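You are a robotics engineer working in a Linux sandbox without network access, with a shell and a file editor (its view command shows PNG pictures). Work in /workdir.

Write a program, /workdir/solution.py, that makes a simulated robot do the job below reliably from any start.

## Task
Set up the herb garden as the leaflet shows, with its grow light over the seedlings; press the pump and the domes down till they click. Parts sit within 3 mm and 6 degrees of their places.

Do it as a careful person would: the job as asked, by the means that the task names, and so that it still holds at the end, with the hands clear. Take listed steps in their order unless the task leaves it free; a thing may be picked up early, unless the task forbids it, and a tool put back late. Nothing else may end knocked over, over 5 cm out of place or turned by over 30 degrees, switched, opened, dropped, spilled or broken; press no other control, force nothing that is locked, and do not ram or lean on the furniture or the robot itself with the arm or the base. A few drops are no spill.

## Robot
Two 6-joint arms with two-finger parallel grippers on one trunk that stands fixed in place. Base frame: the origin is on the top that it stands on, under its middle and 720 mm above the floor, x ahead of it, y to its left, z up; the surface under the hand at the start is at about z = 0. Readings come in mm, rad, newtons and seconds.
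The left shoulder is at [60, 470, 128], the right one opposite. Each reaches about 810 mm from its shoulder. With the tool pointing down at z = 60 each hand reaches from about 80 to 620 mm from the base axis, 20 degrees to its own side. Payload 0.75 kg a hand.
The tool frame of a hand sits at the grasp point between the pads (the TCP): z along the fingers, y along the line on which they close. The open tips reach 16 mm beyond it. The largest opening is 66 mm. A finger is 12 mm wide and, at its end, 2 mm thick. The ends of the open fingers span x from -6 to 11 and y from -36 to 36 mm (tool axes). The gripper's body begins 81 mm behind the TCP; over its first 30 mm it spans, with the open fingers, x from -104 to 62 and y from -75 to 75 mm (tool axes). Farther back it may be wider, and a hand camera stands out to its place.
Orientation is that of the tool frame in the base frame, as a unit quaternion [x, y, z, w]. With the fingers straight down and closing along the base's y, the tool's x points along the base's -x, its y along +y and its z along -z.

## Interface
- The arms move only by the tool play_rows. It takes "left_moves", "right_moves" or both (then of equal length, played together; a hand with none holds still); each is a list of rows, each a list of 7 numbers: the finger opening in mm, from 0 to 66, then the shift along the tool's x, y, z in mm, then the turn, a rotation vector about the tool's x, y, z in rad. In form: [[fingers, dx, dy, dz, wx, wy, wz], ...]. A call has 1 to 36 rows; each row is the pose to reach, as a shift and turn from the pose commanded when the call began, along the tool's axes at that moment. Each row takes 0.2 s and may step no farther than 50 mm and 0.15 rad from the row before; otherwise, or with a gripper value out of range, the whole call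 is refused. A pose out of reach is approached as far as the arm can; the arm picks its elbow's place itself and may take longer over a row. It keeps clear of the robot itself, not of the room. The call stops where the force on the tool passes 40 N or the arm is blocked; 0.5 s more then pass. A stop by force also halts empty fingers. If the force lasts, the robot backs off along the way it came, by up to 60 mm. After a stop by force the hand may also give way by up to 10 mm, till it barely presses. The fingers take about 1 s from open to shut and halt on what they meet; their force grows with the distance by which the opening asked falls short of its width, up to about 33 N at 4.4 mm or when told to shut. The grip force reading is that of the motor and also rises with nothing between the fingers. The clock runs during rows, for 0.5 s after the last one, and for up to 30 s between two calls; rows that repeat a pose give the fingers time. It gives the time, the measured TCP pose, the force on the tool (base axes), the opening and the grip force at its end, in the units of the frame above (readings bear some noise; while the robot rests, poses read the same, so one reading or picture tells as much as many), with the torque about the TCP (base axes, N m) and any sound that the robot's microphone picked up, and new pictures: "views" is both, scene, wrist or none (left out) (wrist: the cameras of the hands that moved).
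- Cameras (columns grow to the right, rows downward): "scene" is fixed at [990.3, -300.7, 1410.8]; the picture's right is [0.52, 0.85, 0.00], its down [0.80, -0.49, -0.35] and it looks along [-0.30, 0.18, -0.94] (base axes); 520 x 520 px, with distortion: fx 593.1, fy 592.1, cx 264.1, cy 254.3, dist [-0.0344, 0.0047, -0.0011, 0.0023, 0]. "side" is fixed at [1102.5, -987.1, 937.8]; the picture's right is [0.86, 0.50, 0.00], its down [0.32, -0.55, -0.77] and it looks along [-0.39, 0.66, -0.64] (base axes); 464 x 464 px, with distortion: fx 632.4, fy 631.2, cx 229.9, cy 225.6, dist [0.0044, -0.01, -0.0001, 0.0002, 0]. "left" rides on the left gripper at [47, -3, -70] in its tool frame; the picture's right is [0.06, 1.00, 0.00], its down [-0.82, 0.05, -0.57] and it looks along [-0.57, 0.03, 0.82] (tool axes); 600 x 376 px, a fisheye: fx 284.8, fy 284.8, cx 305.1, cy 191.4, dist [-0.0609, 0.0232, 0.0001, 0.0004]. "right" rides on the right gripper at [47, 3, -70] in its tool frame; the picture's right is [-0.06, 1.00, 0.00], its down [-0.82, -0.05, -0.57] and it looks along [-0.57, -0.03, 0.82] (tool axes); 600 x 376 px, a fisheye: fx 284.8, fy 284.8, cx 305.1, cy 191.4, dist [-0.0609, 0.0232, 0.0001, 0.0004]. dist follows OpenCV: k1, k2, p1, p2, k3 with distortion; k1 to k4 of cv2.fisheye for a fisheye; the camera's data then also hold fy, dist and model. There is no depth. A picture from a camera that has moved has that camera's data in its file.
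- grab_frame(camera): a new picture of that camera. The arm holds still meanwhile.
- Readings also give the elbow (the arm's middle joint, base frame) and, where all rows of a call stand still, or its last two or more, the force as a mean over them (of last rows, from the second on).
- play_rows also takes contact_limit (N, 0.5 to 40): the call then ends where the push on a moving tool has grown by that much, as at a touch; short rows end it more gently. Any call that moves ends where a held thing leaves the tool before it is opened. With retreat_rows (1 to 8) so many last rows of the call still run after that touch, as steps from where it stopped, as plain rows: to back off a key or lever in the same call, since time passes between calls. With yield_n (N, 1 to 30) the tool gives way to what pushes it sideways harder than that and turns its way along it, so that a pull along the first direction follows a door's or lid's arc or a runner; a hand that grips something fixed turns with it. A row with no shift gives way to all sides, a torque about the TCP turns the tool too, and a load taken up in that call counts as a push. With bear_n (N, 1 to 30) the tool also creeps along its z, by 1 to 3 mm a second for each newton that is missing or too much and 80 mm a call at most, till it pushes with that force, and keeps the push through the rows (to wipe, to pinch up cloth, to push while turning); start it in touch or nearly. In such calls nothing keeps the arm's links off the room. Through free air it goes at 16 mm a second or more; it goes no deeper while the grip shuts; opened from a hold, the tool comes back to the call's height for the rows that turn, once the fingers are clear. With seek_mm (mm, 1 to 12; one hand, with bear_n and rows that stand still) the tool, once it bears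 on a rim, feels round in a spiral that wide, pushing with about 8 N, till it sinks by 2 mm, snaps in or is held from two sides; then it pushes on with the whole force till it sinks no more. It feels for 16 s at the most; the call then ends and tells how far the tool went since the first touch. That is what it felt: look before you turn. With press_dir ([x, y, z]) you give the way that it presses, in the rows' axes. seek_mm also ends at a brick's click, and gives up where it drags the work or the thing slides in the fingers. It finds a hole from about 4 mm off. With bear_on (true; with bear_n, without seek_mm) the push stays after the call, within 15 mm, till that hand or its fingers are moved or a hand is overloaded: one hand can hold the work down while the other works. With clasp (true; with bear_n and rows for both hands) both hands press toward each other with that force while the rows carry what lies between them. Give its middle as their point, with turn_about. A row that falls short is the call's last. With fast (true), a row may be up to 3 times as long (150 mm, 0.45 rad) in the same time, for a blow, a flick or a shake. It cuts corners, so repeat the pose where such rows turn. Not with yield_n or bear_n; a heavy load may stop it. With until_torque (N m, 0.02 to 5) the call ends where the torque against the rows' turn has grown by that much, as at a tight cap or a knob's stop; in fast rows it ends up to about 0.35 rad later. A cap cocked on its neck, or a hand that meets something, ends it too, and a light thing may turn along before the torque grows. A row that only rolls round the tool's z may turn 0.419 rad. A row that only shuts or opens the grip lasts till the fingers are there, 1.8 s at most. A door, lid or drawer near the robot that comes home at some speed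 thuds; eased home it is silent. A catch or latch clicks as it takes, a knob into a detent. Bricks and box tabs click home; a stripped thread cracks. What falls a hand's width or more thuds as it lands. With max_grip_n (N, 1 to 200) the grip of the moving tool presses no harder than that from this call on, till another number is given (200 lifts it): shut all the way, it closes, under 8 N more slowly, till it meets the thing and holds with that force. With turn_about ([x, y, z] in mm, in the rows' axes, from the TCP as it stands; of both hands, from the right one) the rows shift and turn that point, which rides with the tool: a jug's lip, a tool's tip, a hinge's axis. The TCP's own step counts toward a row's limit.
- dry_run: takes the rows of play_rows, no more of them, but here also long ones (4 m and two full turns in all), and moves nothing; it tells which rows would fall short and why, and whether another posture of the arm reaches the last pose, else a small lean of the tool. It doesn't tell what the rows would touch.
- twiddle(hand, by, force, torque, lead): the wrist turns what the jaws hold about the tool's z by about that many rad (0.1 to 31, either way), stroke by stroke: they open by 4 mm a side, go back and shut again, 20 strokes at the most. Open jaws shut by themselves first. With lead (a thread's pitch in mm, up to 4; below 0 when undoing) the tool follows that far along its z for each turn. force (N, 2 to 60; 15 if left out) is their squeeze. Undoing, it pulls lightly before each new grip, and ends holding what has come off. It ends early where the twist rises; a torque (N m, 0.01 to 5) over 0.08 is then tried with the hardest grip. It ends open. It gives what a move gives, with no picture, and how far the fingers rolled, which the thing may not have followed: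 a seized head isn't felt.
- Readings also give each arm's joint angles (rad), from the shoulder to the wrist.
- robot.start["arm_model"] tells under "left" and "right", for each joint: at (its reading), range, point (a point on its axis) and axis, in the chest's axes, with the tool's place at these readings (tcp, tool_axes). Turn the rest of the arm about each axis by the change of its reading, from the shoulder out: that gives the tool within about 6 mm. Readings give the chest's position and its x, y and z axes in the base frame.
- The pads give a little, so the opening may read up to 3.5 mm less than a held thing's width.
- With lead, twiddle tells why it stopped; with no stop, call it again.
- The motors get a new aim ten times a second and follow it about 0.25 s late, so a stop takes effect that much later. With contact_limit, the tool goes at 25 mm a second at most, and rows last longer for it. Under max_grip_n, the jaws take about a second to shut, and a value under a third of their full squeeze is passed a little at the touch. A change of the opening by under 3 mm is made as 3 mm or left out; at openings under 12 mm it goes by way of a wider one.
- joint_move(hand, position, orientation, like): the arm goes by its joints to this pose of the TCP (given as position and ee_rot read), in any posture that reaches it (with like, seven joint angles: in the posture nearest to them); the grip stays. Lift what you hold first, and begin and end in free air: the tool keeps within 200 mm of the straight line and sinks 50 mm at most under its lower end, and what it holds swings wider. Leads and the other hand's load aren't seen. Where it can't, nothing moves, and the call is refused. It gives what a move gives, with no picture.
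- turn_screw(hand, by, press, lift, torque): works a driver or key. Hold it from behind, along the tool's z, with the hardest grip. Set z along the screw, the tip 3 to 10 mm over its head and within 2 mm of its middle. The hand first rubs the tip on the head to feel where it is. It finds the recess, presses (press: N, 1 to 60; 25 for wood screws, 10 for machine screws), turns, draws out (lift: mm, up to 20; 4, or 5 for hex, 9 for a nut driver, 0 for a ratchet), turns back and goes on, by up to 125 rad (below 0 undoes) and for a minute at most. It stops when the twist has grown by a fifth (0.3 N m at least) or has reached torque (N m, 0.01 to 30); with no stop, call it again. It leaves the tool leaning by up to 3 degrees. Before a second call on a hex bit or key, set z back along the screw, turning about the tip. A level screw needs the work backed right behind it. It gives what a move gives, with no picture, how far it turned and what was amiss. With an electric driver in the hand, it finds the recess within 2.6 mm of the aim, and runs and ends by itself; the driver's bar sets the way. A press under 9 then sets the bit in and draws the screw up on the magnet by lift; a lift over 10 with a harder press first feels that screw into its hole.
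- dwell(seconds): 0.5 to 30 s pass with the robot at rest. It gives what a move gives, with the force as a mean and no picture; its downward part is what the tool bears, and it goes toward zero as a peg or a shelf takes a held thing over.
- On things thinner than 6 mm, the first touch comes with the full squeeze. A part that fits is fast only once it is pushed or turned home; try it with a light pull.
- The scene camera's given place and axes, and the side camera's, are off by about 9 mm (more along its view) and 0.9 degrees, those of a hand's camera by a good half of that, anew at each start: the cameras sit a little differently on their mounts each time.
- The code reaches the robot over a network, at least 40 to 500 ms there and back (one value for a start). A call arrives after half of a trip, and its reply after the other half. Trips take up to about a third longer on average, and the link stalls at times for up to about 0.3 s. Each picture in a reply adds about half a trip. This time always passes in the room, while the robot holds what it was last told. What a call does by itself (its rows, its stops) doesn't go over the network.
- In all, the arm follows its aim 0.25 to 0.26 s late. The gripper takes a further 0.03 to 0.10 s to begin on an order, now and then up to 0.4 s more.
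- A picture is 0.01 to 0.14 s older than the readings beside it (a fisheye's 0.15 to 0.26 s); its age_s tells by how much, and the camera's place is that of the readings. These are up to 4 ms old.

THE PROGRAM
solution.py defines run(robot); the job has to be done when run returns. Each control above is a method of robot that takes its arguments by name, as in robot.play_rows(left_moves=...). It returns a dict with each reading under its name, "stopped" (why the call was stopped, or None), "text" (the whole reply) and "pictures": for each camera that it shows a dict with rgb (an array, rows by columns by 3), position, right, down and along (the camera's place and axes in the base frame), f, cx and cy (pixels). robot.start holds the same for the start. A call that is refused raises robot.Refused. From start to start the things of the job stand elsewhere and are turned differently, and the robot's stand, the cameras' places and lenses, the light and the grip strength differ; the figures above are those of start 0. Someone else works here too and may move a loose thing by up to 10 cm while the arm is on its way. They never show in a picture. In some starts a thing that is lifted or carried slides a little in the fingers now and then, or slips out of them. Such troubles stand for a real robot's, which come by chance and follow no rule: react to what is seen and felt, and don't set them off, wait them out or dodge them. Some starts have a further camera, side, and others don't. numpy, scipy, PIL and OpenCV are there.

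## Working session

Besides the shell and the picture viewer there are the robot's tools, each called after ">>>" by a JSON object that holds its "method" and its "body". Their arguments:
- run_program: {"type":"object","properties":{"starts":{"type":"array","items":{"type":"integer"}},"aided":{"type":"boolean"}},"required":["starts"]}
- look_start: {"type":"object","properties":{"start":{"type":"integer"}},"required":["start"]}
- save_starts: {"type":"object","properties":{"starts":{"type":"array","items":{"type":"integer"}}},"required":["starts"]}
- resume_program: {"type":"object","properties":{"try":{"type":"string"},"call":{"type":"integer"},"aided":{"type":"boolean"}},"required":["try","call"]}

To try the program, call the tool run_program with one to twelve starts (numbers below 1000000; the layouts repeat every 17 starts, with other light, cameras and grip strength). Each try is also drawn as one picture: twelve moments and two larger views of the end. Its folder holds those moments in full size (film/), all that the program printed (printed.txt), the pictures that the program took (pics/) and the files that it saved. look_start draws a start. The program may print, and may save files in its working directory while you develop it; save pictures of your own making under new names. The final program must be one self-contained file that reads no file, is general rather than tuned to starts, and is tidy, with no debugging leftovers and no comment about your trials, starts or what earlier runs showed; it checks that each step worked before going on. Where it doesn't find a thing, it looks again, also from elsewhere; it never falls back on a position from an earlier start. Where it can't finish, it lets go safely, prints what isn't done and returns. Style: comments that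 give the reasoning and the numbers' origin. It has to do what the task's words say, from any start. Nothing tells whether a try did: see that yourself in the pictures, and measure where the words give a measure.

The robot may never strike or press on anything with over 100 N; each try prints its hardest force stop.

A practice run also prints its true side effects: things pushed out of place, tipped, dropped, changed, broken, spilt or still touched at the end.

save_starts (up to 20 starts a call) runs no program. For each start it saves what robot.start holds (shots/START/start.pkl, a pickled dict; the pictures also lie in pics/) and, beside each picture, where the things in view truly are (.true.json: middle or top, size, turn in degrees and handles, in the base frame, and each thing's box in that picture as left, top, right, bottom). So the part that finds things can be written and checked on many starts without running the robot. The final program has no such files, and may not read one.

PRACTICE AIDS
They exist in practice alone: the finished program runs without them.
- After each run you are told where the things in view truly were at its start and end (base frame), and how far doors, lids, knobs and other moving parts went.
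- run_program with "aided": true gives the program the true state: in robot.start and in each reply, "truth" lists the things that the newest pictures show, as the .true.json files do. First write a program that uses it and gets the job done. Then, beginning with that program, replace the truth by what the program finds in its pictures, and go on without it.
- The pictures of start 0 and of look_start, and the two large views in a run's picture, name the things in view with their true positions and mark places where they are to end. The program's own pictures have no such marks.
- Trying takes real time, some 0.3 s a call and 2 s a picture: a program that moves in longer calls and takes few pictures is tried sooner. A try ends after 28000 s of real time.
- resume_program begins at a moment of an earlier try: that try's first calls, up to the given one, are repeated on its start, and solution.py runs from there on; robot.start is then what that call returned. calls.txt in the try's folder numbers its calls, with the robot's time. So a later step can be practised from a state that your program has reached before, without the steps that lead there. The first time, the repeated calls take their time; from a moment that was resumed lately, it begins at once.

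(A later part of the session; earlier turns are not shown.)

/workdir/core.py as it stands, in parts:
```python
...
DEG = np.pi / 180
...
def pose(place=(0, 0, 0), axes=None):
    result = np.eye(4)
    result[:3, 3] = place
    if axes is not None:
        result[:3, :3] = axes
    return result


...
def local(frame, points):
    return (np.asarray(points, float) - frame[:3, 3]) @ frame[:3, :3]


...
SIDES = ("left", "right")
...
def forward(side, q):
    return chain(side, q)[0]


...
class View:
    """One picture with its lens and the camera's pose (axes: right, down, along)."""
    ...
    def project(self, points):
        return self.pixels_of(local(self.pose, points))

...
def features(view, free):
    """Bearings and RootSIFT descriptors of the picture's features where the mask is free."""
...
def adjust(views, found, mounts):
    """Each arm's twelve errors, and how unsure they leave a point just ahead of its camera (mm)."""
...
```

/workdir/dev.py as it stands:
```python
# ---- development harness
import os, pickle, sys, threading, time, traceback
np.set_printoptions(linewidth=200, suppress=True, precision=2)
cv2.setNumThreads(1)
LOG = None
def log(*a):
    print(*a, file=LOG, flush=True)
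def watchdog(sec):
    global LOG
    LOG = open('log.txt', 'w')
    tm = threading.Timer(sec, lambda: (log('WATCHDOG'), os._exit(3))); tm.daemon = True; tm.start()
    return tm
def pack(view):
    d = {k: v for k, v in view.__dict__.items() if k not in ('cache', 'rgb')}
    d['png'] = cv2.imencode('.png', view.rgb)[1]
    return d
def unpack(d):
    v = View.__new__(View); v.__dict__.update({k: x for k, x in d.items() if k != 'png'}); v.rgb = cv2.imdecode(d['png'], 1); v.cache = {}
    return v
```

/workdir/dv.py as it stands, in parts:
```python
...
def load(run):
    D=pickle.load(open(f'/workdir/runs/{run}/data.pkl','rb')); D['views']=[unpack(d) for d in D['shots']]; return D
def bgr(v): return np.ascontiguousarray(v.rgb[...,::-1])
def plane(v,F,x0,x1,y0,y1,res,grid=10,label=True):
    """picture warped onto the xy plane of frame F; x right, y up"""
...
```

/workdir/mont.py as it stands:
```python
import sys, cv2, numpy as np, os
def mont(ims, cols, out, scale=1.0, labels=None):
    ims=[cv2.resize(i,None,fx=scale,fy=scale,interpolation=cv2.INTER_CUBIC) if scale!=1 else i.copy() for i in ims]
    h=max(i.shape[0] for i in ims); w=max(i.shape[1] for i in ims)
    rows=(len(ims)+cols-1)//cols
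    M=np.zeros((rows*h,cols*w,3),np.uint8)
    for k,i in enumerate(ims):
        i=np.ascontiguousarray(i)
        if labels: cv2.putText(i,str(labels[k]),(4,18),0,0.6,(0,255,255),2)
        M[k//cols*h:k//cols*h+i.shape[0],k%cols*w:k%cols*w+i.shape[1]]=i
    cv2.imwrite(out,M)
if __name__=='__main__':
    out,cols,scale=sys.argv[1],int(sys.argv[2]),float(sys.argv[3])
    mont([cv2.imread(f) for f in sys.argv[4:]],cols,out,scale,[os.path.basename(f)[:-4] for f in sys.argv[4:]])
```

View /workdir/view/b.png

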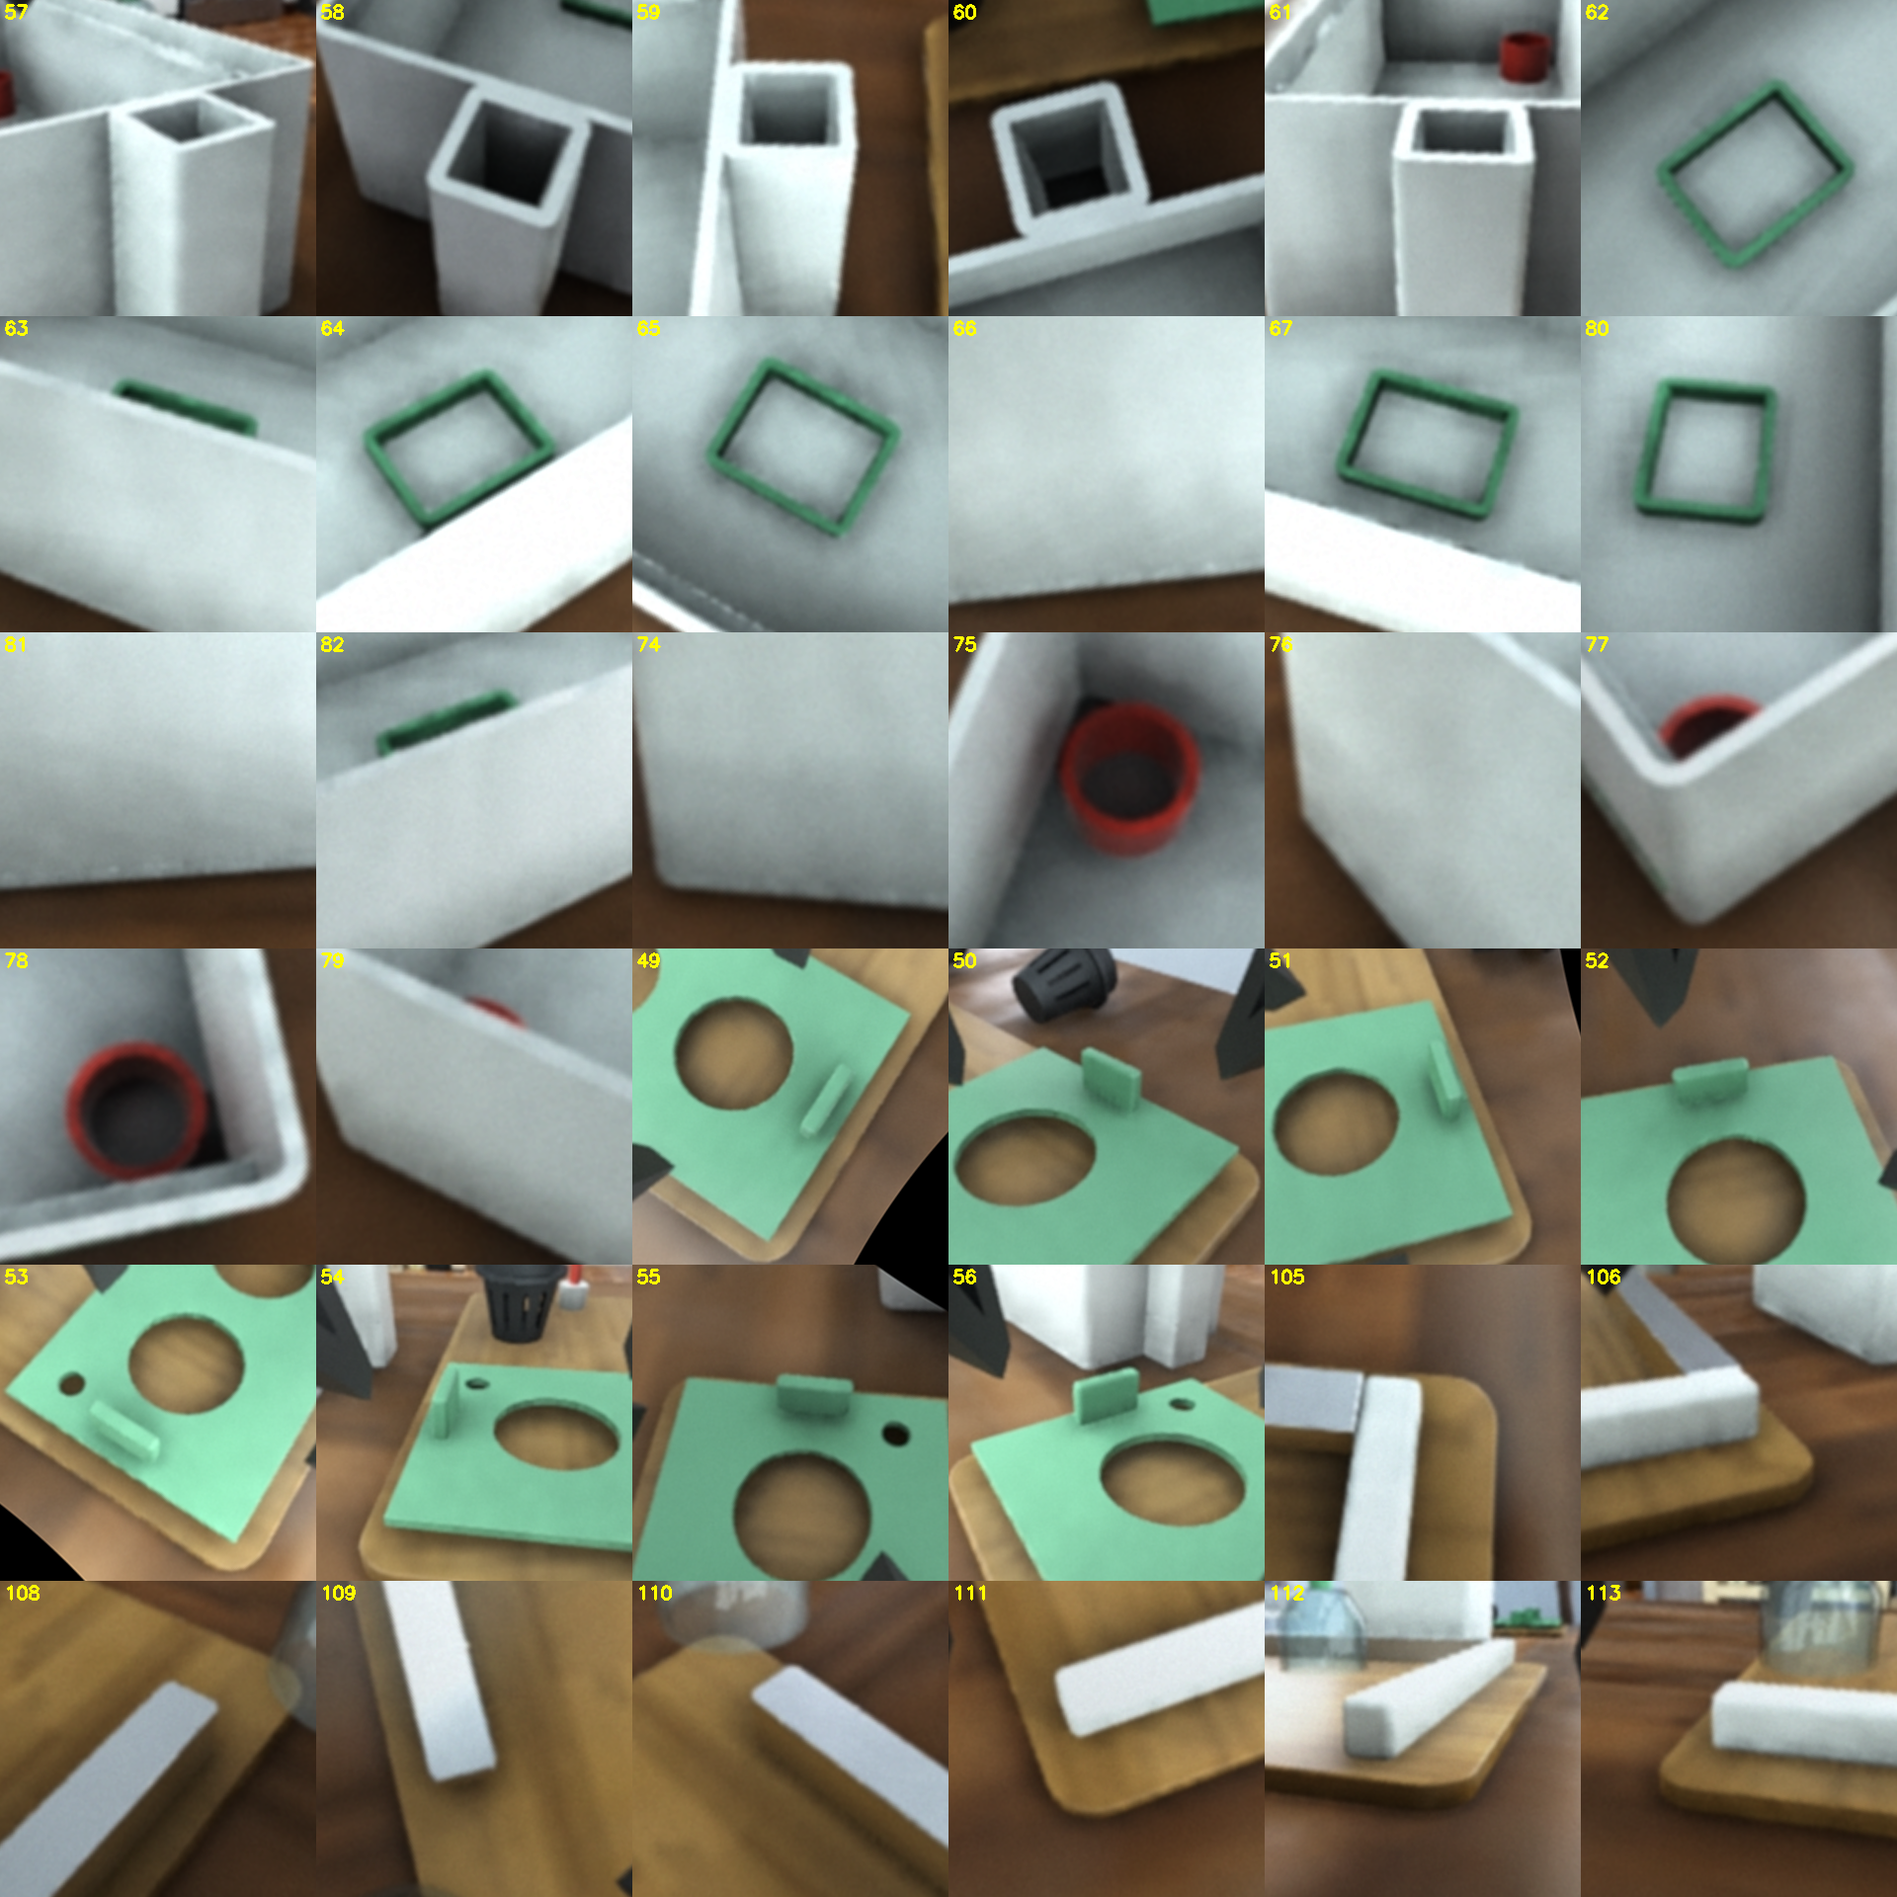

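```bash
cd /workdir && python3 - <<'E'
from dv import *
D=load('005_start0'); V=D['views']
ims=[];L=[]
for i,v in enumerate(V):
    if v.tag=='hand':
        Tt=forward('right',v.other[0]+D['errors']['right'][:6]); e=local(Tt,v.place); print(i,e,v.other[1])
        ax=np.argmax(np.abs(e[:2]))
        F=pose([0,0,0],np.array([[0,1,0],[0,0,-1],[-1,0,0.]]).T) if ax==0 else pose([0,np.sign(e[1])*(v.other[1]/2+3),0],np.array([[1,0,0],[0,0,-1],[0,1,0.]]).T)
        im=plane(v,Tt@F,-120,120,-40,200,1.6,20); ims.append((255*(im/255.)**.7).astype(np.uint8)); L.append(f"{i} {'yz' if ax==0 else 'xz'}")
mont(ims,5,'view/b.png',1,L)
E
```

```text
115 [180.68 171.75   5.02] 66.0
116 [ 232.29  -20.32 -168.12] 66.0
117 [ -5.3  189.6   57.11] 66.0
118 [  97.    186.53 -154.73] 66.0
119 [262.39  56.16 -46.57] 66.0
121 [-177.47  213.71  -38.58] 66.0
122 [-106.65   93.23  145.99] 66.0
123 [ -80.34  127.   -218.88] 66.0
124 [  57.19  218.98 -126.72] 66.0
125 [-235.72   44.2   -23.33] 66.0
127 [199.64 163.72   9.63] 0.0
128 [ 35.07 112.57 197.41] 0.0
129 [ 154.53  131.87 -215.87] 0.0
130 [237.42 -12.2  -69.5 ] 0.0
131 [ 38.1  226.04 -23.59] 0.0
```

View /workdir/view/b.png

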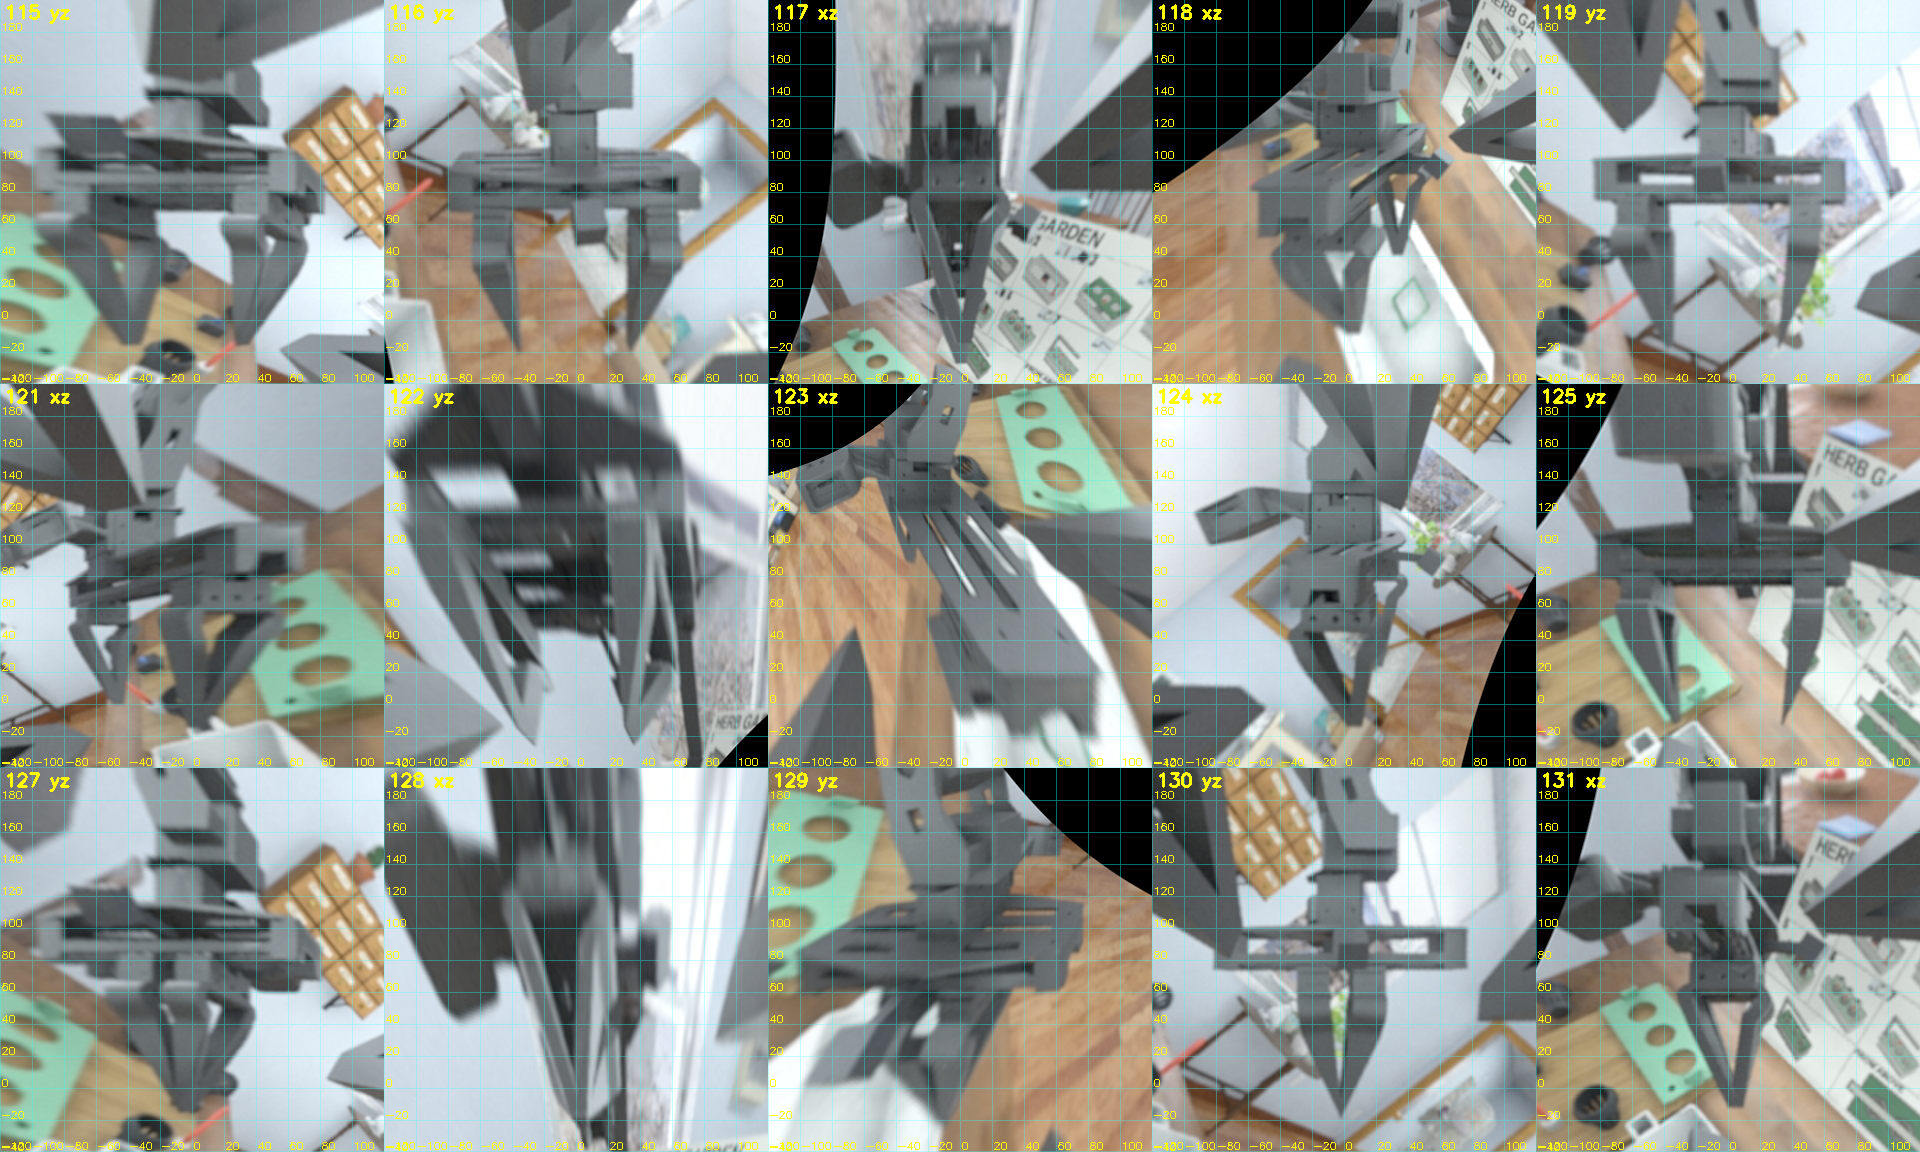

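```bash
cd /workdir && python3 - <<'E'
from dv import *
D=load('005_start0'); V=D['views']
ims=[];L=[]
for i,ax,off in((130,0,5),(125,0,-5),(119,0,5),(131,1,3),(117,1,36),(124,1,36)):
    v=V[i]; Tt=forward('right',v.other[0]+D['errors']['right'][:6])
    F=pose([off,0,0],np.array([[0,1,0],[0,0,-1],[-1,0,0.]]).T) if ax==0 else pose([0,off,0],np.array([[1,0,0],[0,0,-1],[0,1,0.]]).T)
    im=plane(v,Tt@F,-70,70,-25,95,4.5,10); ims.append((255*(im/255.)**.7).astype(np.uint8)); L.append(f"{i} {'yz' if ax==0 else 'xz'}")
mont(ims,3,'view/b.png',1,L)
idx=[i for i,v in enumerate(V) if v.tag=='self']
mont([(255*(bgr(V[i])/255.)**.7).astype(np.uint8) for i in [idx[2]]+idx[3:8]],3,'view/a.png',1,[V[i].opening for i in [idx[2]]+idx[3:8]])
E
```

```text
(no output)
```

View /workdir/view/b.png

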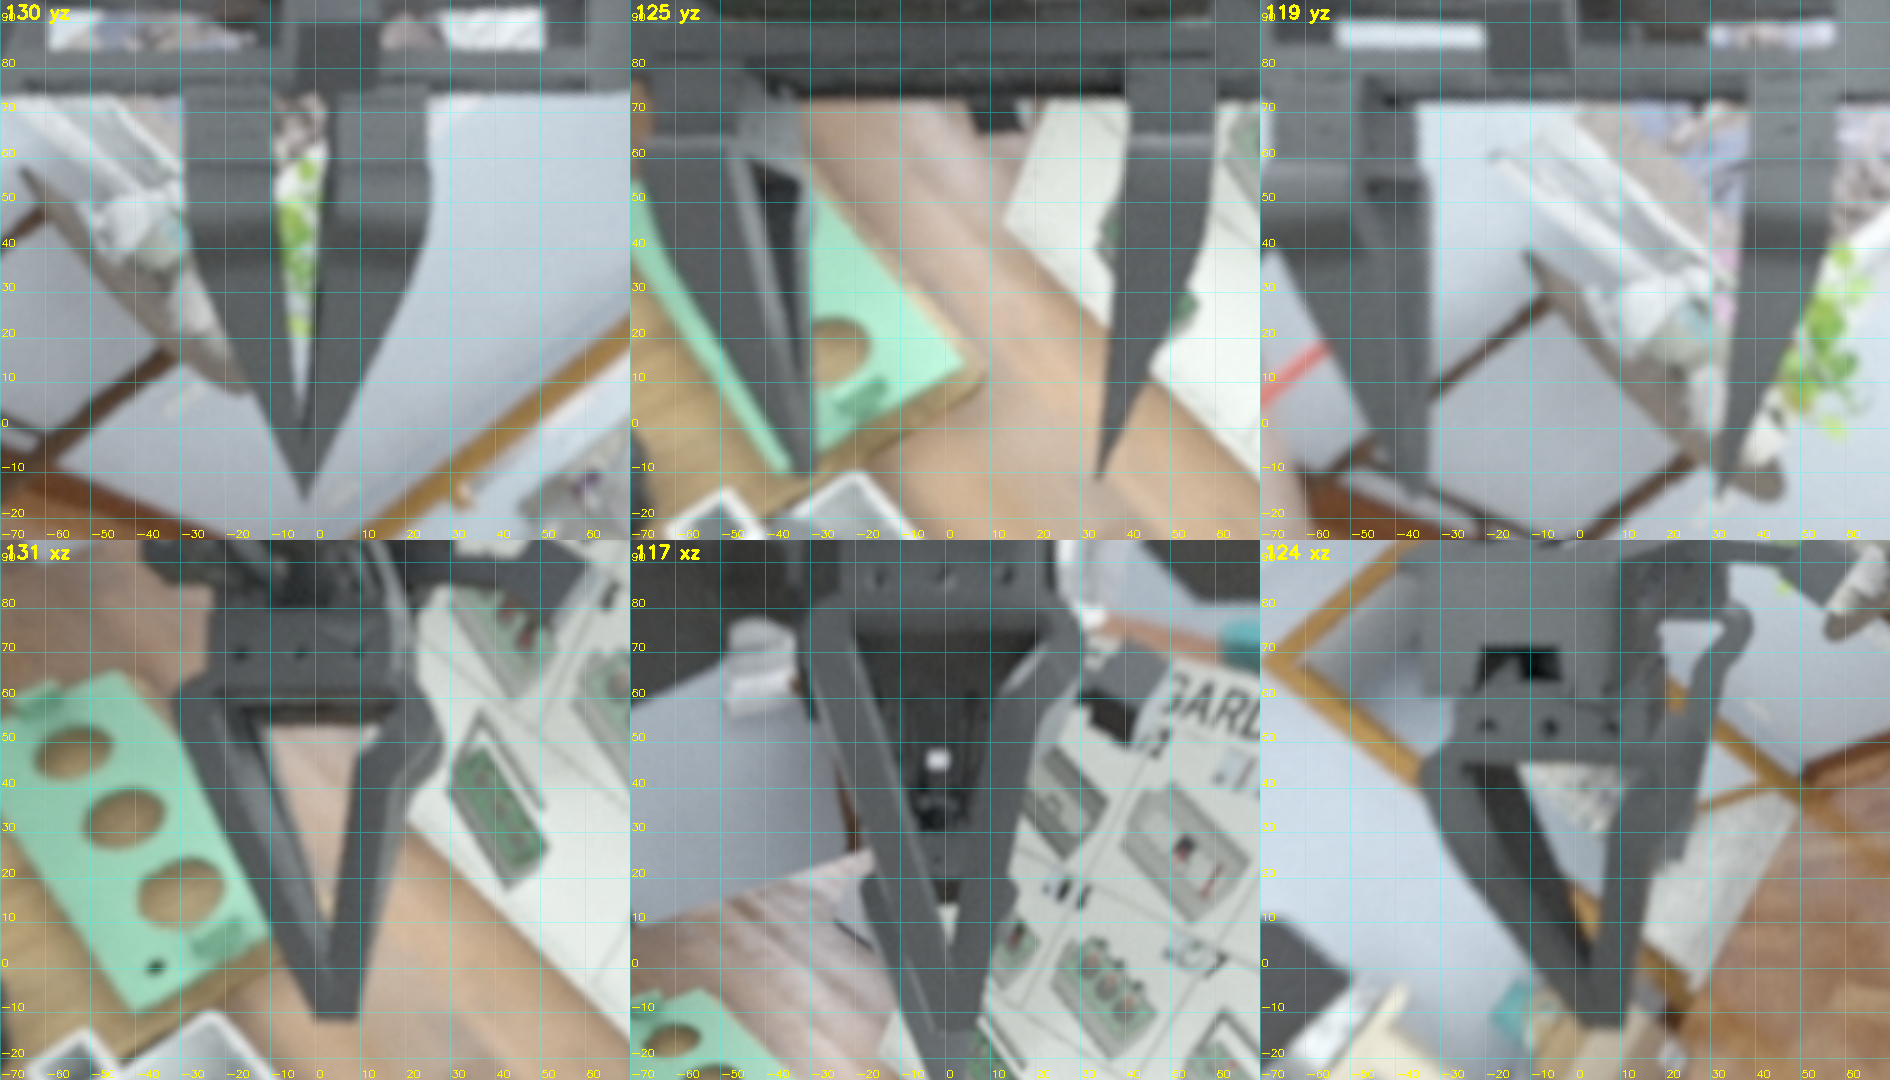

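View /workdir/view/a.png

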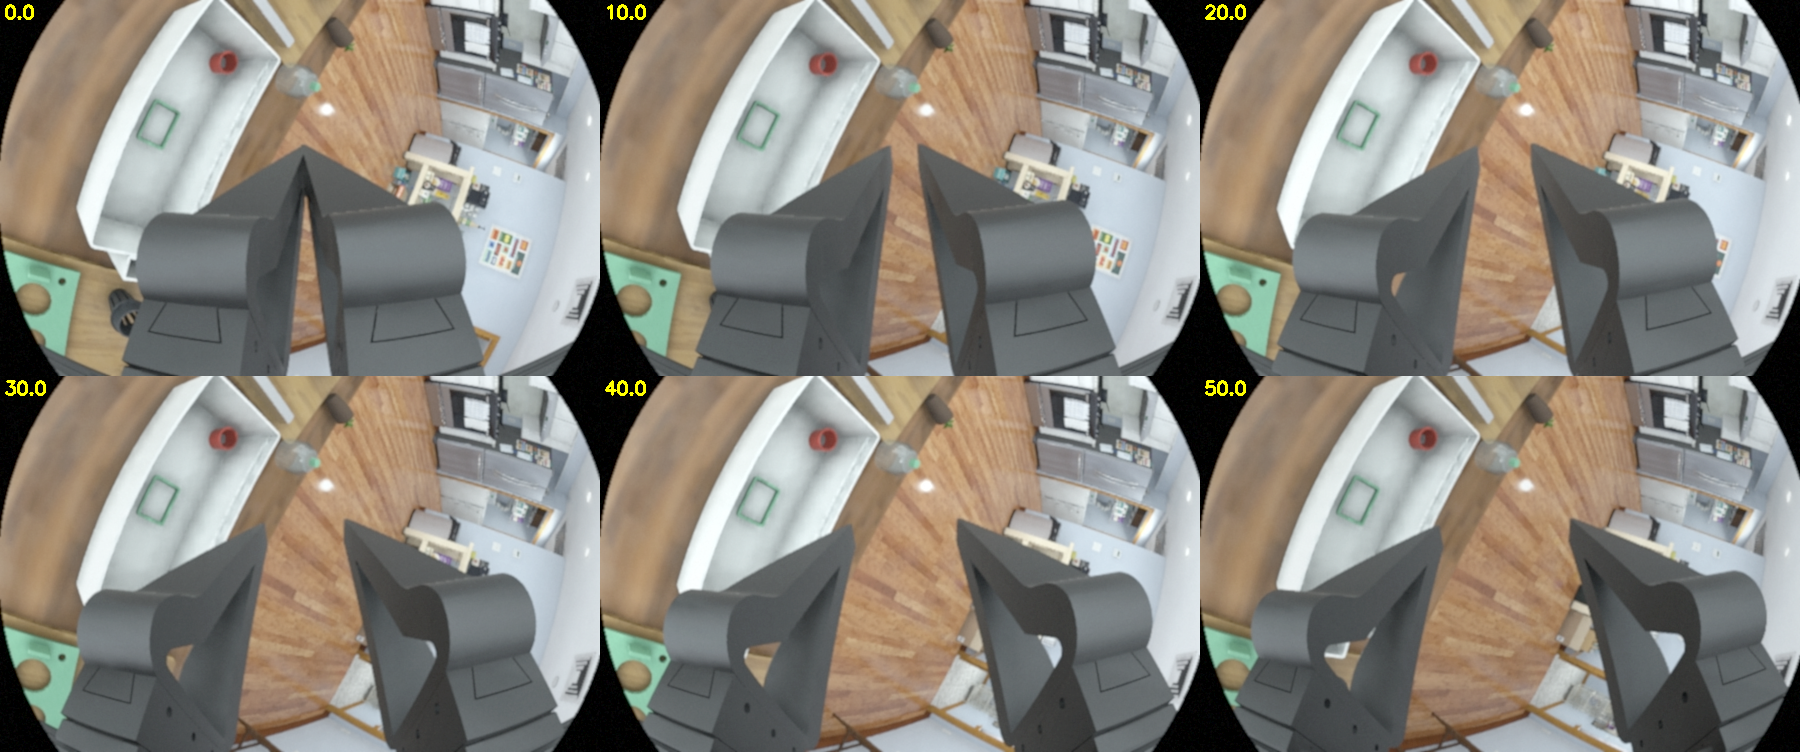

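```bash
cd /workdir && cat > /tmp/t.py <<'E'
import sys; sys.path.insert(0,'/workdir')
from dv import *
D=load('005_start0'); V=[v for v in D['views'] if v.name in SIDES and v.opening>65]
free={}
for s in SIDES:
    ch=np.max([cv2.blur(v.rgb,(3,3))[...,0].astype(int)-cv2.blur(v.rgb,(3,3))[...,2] for v in V if v.name==s and v.tag=='cal'],0)
    free[s]=cv2.erode((ch>30).astype(np.uint8),np.ones((9,9),np.uint8))
cv2.imwrite('view/a.png',np.hstack([free[s]*255 for s in SIDES]))
V=[v for v in V if v.tag not in('hand','self')]
F=[features(v,free[v.name]) for v in V]
pickle.dump(F,open('/tmp/F.pkl','wb'))
def cal(idx):
    t=time.time(); e,u=adjust([V[i] for i in idx],[F[i] for i in idx],D['mounts']); print(len(idx),'u %.2f t %.1f'%(u,time.time()-t))
    for s in SIDES: print('   ',e[s]*([1/DEG]*9+[1]*3))
    return e
cal(range(24)); cal(list(range(24))+list(range(24,len(V),3))); cal(list(range(24))+list(range(25,len(V),3))); e=cal(list(range(0,24,2))+list(range(26,len(V),2)))
pickle.dump(e,open('runs/005_start0/err.pkl','wb'))
E
OMP_NUM_THREADS=1 python3 /tmp/t.py
```

```text
24 u 1.29 t 1.3
    [ 1.35 -0.66  0.35 -4.69 -2.45 -0.53 -0.15  0.43 -0.1   0.74  0.85 -6.82]
    [ -0.2   -0.01  -0.29   0.49  -1.64   2.28   0.22  -0.01   0.36   7.52   1.14 -11.51]
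54 u 0.82 t 4.3
    [ 1.25 -0.64  0.29 -4.67 -2.5  -0.56 -0.13  0.49 -0.1   0.78  0.4  -7.33]
    [ -0.31  -0.17  -0.19   0.46  -1.64   2.29   0.24  -0.02   0.36   7.47   1.17 -11.12]
53 u 0.81 t 4.2
    [ 1.21 -0.54  0.27 -4.75 -2.43 -0.58 -0.16  0.45 -0.09  0.7   0.02 -5.66]
    [ -0.3    0.05  -0.28   0.48  -1.6    2.29   0.26  -0.03   0.36   7.66   1.4  -10.92]
55 u 0.77 t 3.6
    [ 1.16 -0.81  0.5  -4.69 -2.49 -0.6  -0.13  0.45 -0.09  1.2  -0.23 -5.94]
    [ -0.37  -0.34   0.06   0.46  -1.65   2.28   0.29  -0.04   0.36   7.38   1.31 -10.22]
```

```bash
cd /workdir && cat > /tmp/t.py <<'E'
import sys; sys.path.insert(0,'/workdir')
from dv import *
def uv(c): c=np.log(np.asarray(c,float)+4); return '(%5.2f %5.2f %3d)'%(c[0]-c[1],c[2]-c[1],np.exp(c[1])-4)
for i in range(17):
    s=pickle.load(open(f'shots/{i}/start.pkl','rb')); o=''
    for cam in('right','left','scene'):
        v=View(cam,s['pictures'][cam]); im=cv2.blur(v.rgb,(3,3)).reshape(-1,3).astype(float); L=np.log(im+4); u=L[:,0]-L[:,1]; w=L[:,2]-L[:,1]
        G=np.stack(np.meshgrid(np.arange(340,680,10),np.arange(-500,560,10),[0]),-1).reshape(-1,3); p=v.project(G).astype(int)
        ok=(p>=0).all(1)&(p<v.rgb.shape[1::-1]).all(1); c=v.rgb[p[ok,1],p[ok,0]].astype(float); c=c[(c[:,0]>c[:,2]*1.3)]
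        mint=(u<-.25)&(w<-.1)&(w>-.4)&(im[:,1]>120); white=(np.abs(u)<.1)&(np.abs(w)<.1)&(im[:,1]>170)
        o+=' | wood'+uv(np.median(c,0))+(' mint'+uv(np.median(im[mint],0)) if cam=='right' else '')+' white'+uv(np.median(im[white],0))
    print('%2d'%i,o)
D=load('005_start0'); V=D['views']
def at(i,P):
    p=V[i].project(np.array(P,float)).astype(int); return uv(np.median(V[i].rgb[p[1]-3:p[1]+4,p[0]-3:p[0]+4].reshape(-1,3),0))
for name,idx,P in(('pump',range(38,44),[576,-405,15]),('nozzle',range(38,44),[576,-402.5,36]),('stem',range(44,49),[570,-290,60]),('drum',[44,45,47,48],[570,-290,12]),('pot',[29,30,31,32],[633,-505,23]),('peat',[83,84,85,86],[641,292,19]),('peat',[87,88,90],[543,308,30]),('leaf',[87,89,90],[543,308,79]),('knob',range(95,100),[461,240,64]),('glass',range(95,100),[461,240,25]),('glass',range(100,105),[612,142,25]),('board',[87,88,89,95,96],[510,280,8]),('table',[83,84,85,91,92],[650,360,0]),('tube',[75,78],[500,80,20])):
    print(name,*[at(i,P) for i in idx])
E
OMP_NUM_THREADS=1 python3 /tmp/t.py
```

```text
 0  | wood( 0.23 -0.31 115) mint(-0.43 -0.20 194) white(-0.05 -0.01 215) | wood( 0.22 -0.30 114) white(-0.04  0.00 209) | wood( 0.19 -0.24 131) white(-0.01 -0.02 213)
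 1  | wood( 0.25 -0.26 109) mint(-0.35 -0.21 209) white(-0.03  0.05 194) | wood( 0.36 -0.38  86) white( 0.08 -0.05 204) | wood( 0.18 -0.21  91) white(-0.04 -0.04 207)
 2  | wood( 0.26 -0.36 111) mint(-0.39 -0.23 177) white(-0.02 -0.03 210) | wood( 0.21 -0.33 135) white(-0.02 -0.02 231) | wood( 0.24 -0.29 115) white( 0.01 -0.02 197)
 3  | wood( 0.25 -0.31 111) mint(-0.38 -0.21 204) white(-0.02 -0.03 223) | wood( 0.23 -0.31 115) white(-0.02 -0.00 228) | wood( 0.28 -0.28 118) white( 0.05 -0.05 209)
 4  | wood( 0.22 -0.31 145) mint(-0.36 -0.20 238) white(-0.04  0.04 231) | wood( 0.28 -0.33 113) white( 0.01 -0.03 219) | wood( 0.30 -0.33 126) white( 0.05 -0.07 226)
 5  | wood( 0.31 -0.32  91) mint(-0.35 -0.23 173) white( 0.03 -0.04 193) | wood( 0.25 -0.34 115) white(-0.01 -0.04 222) | wood( 0.27 -0.26 104) white( 0.04 -0.04 203)
 6  | wood( 0.28 -0.33 110) mint(-0.34 -0.24 205) white(-0.01  0.01 209) | wood( 0.23 -0.32 102) white(-0.03 -0.01 204) | wood( 0.19 -0.27 112) white(-0.03 -0.03 198)
 7  | wood( 0.23 -0.31 122) mint(-0.33 -0.19 191) white(-0.05  0.03 217) | wood( 0.22 -0.29  99) white(-0.05 -0.00 198) | wood( 0.19 -0.24 127) white(-0.03 -0.00 228)
 8  | wood( 0.27 -0.31 121) mint(-0.38 -0.20 203) white(-0.02 -0.02 223) | wood( 0.24 -0.33 115) white(-0.01 -0.04 213) | wood( 0.31 -0.34 118) white( 0.06 -0.07 207)
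 9  | wood( 0.27 -0.34  97) mint(-0.38 -0.23 179) white(-0.02 -0.01 202) | wood( 0.25 -0.30 111) white(-0.01 -0.00 213) | wood( 0.25 -0.27 120) white( 0.01 -0.04 230)
10  | wood( 0.26 -0.31 131) mint(-0.35 -0.19 217) white(-0.00 -0.02 238) | wood( 0.22 -0.29 118) white(-0.04  0.01 226) | wood( 0.26 -0.26 132) white( 0.04 -0.02 216)
11  | wood( 0.22 -0.29  99) mint(-0.37 -0.21 198) white(-0.05  0.05 191) | wood( 0.29 -0.38 113) white( 0.04 -0.07 213) | wood( 0.20 -0.23 111) white(-0.01 -0.03 217)
12  | wood( 0.21 -0.28 113) mint(-0.37 -0.18 193) white(-0.05  0.05 202) | wood( 0.20 -0.32 143) white(-0.02  0.00 245) | wood( 0.20 -0.25 138) white(-0.01 -0.01 233)
13  | wood( 0.28 -0.35  94) mint(-0.37 -0.23 166) white( 0.01 -0.03 191) | wood( 0.26 -0.38 106) white( 0.00 -0.03 205) | wood( 0.23 -0.30 122) white( 0.02 -0.06 202)
14  | wood( 0.20 -0.34 135) mint(-0.35 -0.18 219) white(-0.05  0.06 209) | wood( 0.22 -0.33 131) white(-0.01 -0.02 232) | wood( 0.25 -0.30 118) white(-0.00 -0.04 224)
15  | wood( 0.22 -0.26 122) mint(-0.41 -0.17 202) white(-0.04 -0.00 238) | wood( 0.24 -0.29  94) white(-0.03  0.03 183) | wood( 0.20 -0.20 115) white(-0.00 -0.00 219)
16  | wood( 0.26 -0.30 157) mint(-0.34 -0.25 199) white( 0.00  0.00 254) | wood( 0.25 -0.34  99) white(-0.02 -0.04 197) | wood( 0.23 -0.30 135) white(-0.00 -0.04 249)
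pump (-0.11  0.31  52) (-0.02  0.02  40) (-0.07  0.03  57) (-0.08  0.07  65) (-0.09  0.07  68) (-0.08  0.07  60)
nozzle (-0.08  0.09  50) (-0.10  0.08  70) (-0.13  0.10  55) (-0.08  0.08  58) (-0.10  0.09  60) (-0.11  0.08  55)
stem ( 0.26 -0.32 127) ( 0.94 -0.19  86) ( 0.09 -0.03 180) ( 0.18 -0.37 127) ( 0.25 -0.28  99)
drum (-0.03 -0.00 223) (-0.02 -0.02 124) (-0.04  0.00 232) (-0.01 -0.04 134)
pot (-0.07 -0.03  58) (-0.09  0.06  64) (-0.09  0.05  94) ( 0.02  0.02  39)
peat ( 0.16 -0.13  59) ( 0.14 -0.15  68) ( 0.16 -0.14  48) ( 0.13 -0.15  66)
peat ( 0.15 -0.16  64) ( 0.15 -0.17  53) ( 0.17 -0.17  34)
leaf (-0.40 -0.58  99) (-0.63 -0.79 127) ( 0.13 -0.17  47)
knob (-0.36 -0.20 170) (-0.31 -0.22 171) (-0.30 -0.14 205) (-0.41 -0.21 179) (-0.04  0.01 235)
glass ( 0.02 -0.13 154) (-0.05 -0.05 169) ( 0.01 -0.12 170) ( 0.02 -0.12 159) ( 0.00 -0.09 159)
glass (-0.03 -0.03 162) (-0.02 -0.02 185) (-0.02 -0.02 197) ( 0.01 -0.06 140) (-0.03 -0.01 176)
board ( 0.16 -0.37 129) ( 0.15 -0.30 140) (-0.06 -0.49  66) (-0.02 -0.09 137) ( 0.17 -0.36 127)
table ( 0.23 -0.28 102) ( 0.12 -0.15  81) ( 0.20 -0.24  91) ( 0.14 -0.19  42) ( 0.21 -0.26 100)
tube ( 0.06  0.01  62) (-0.01  0.01  79)
```

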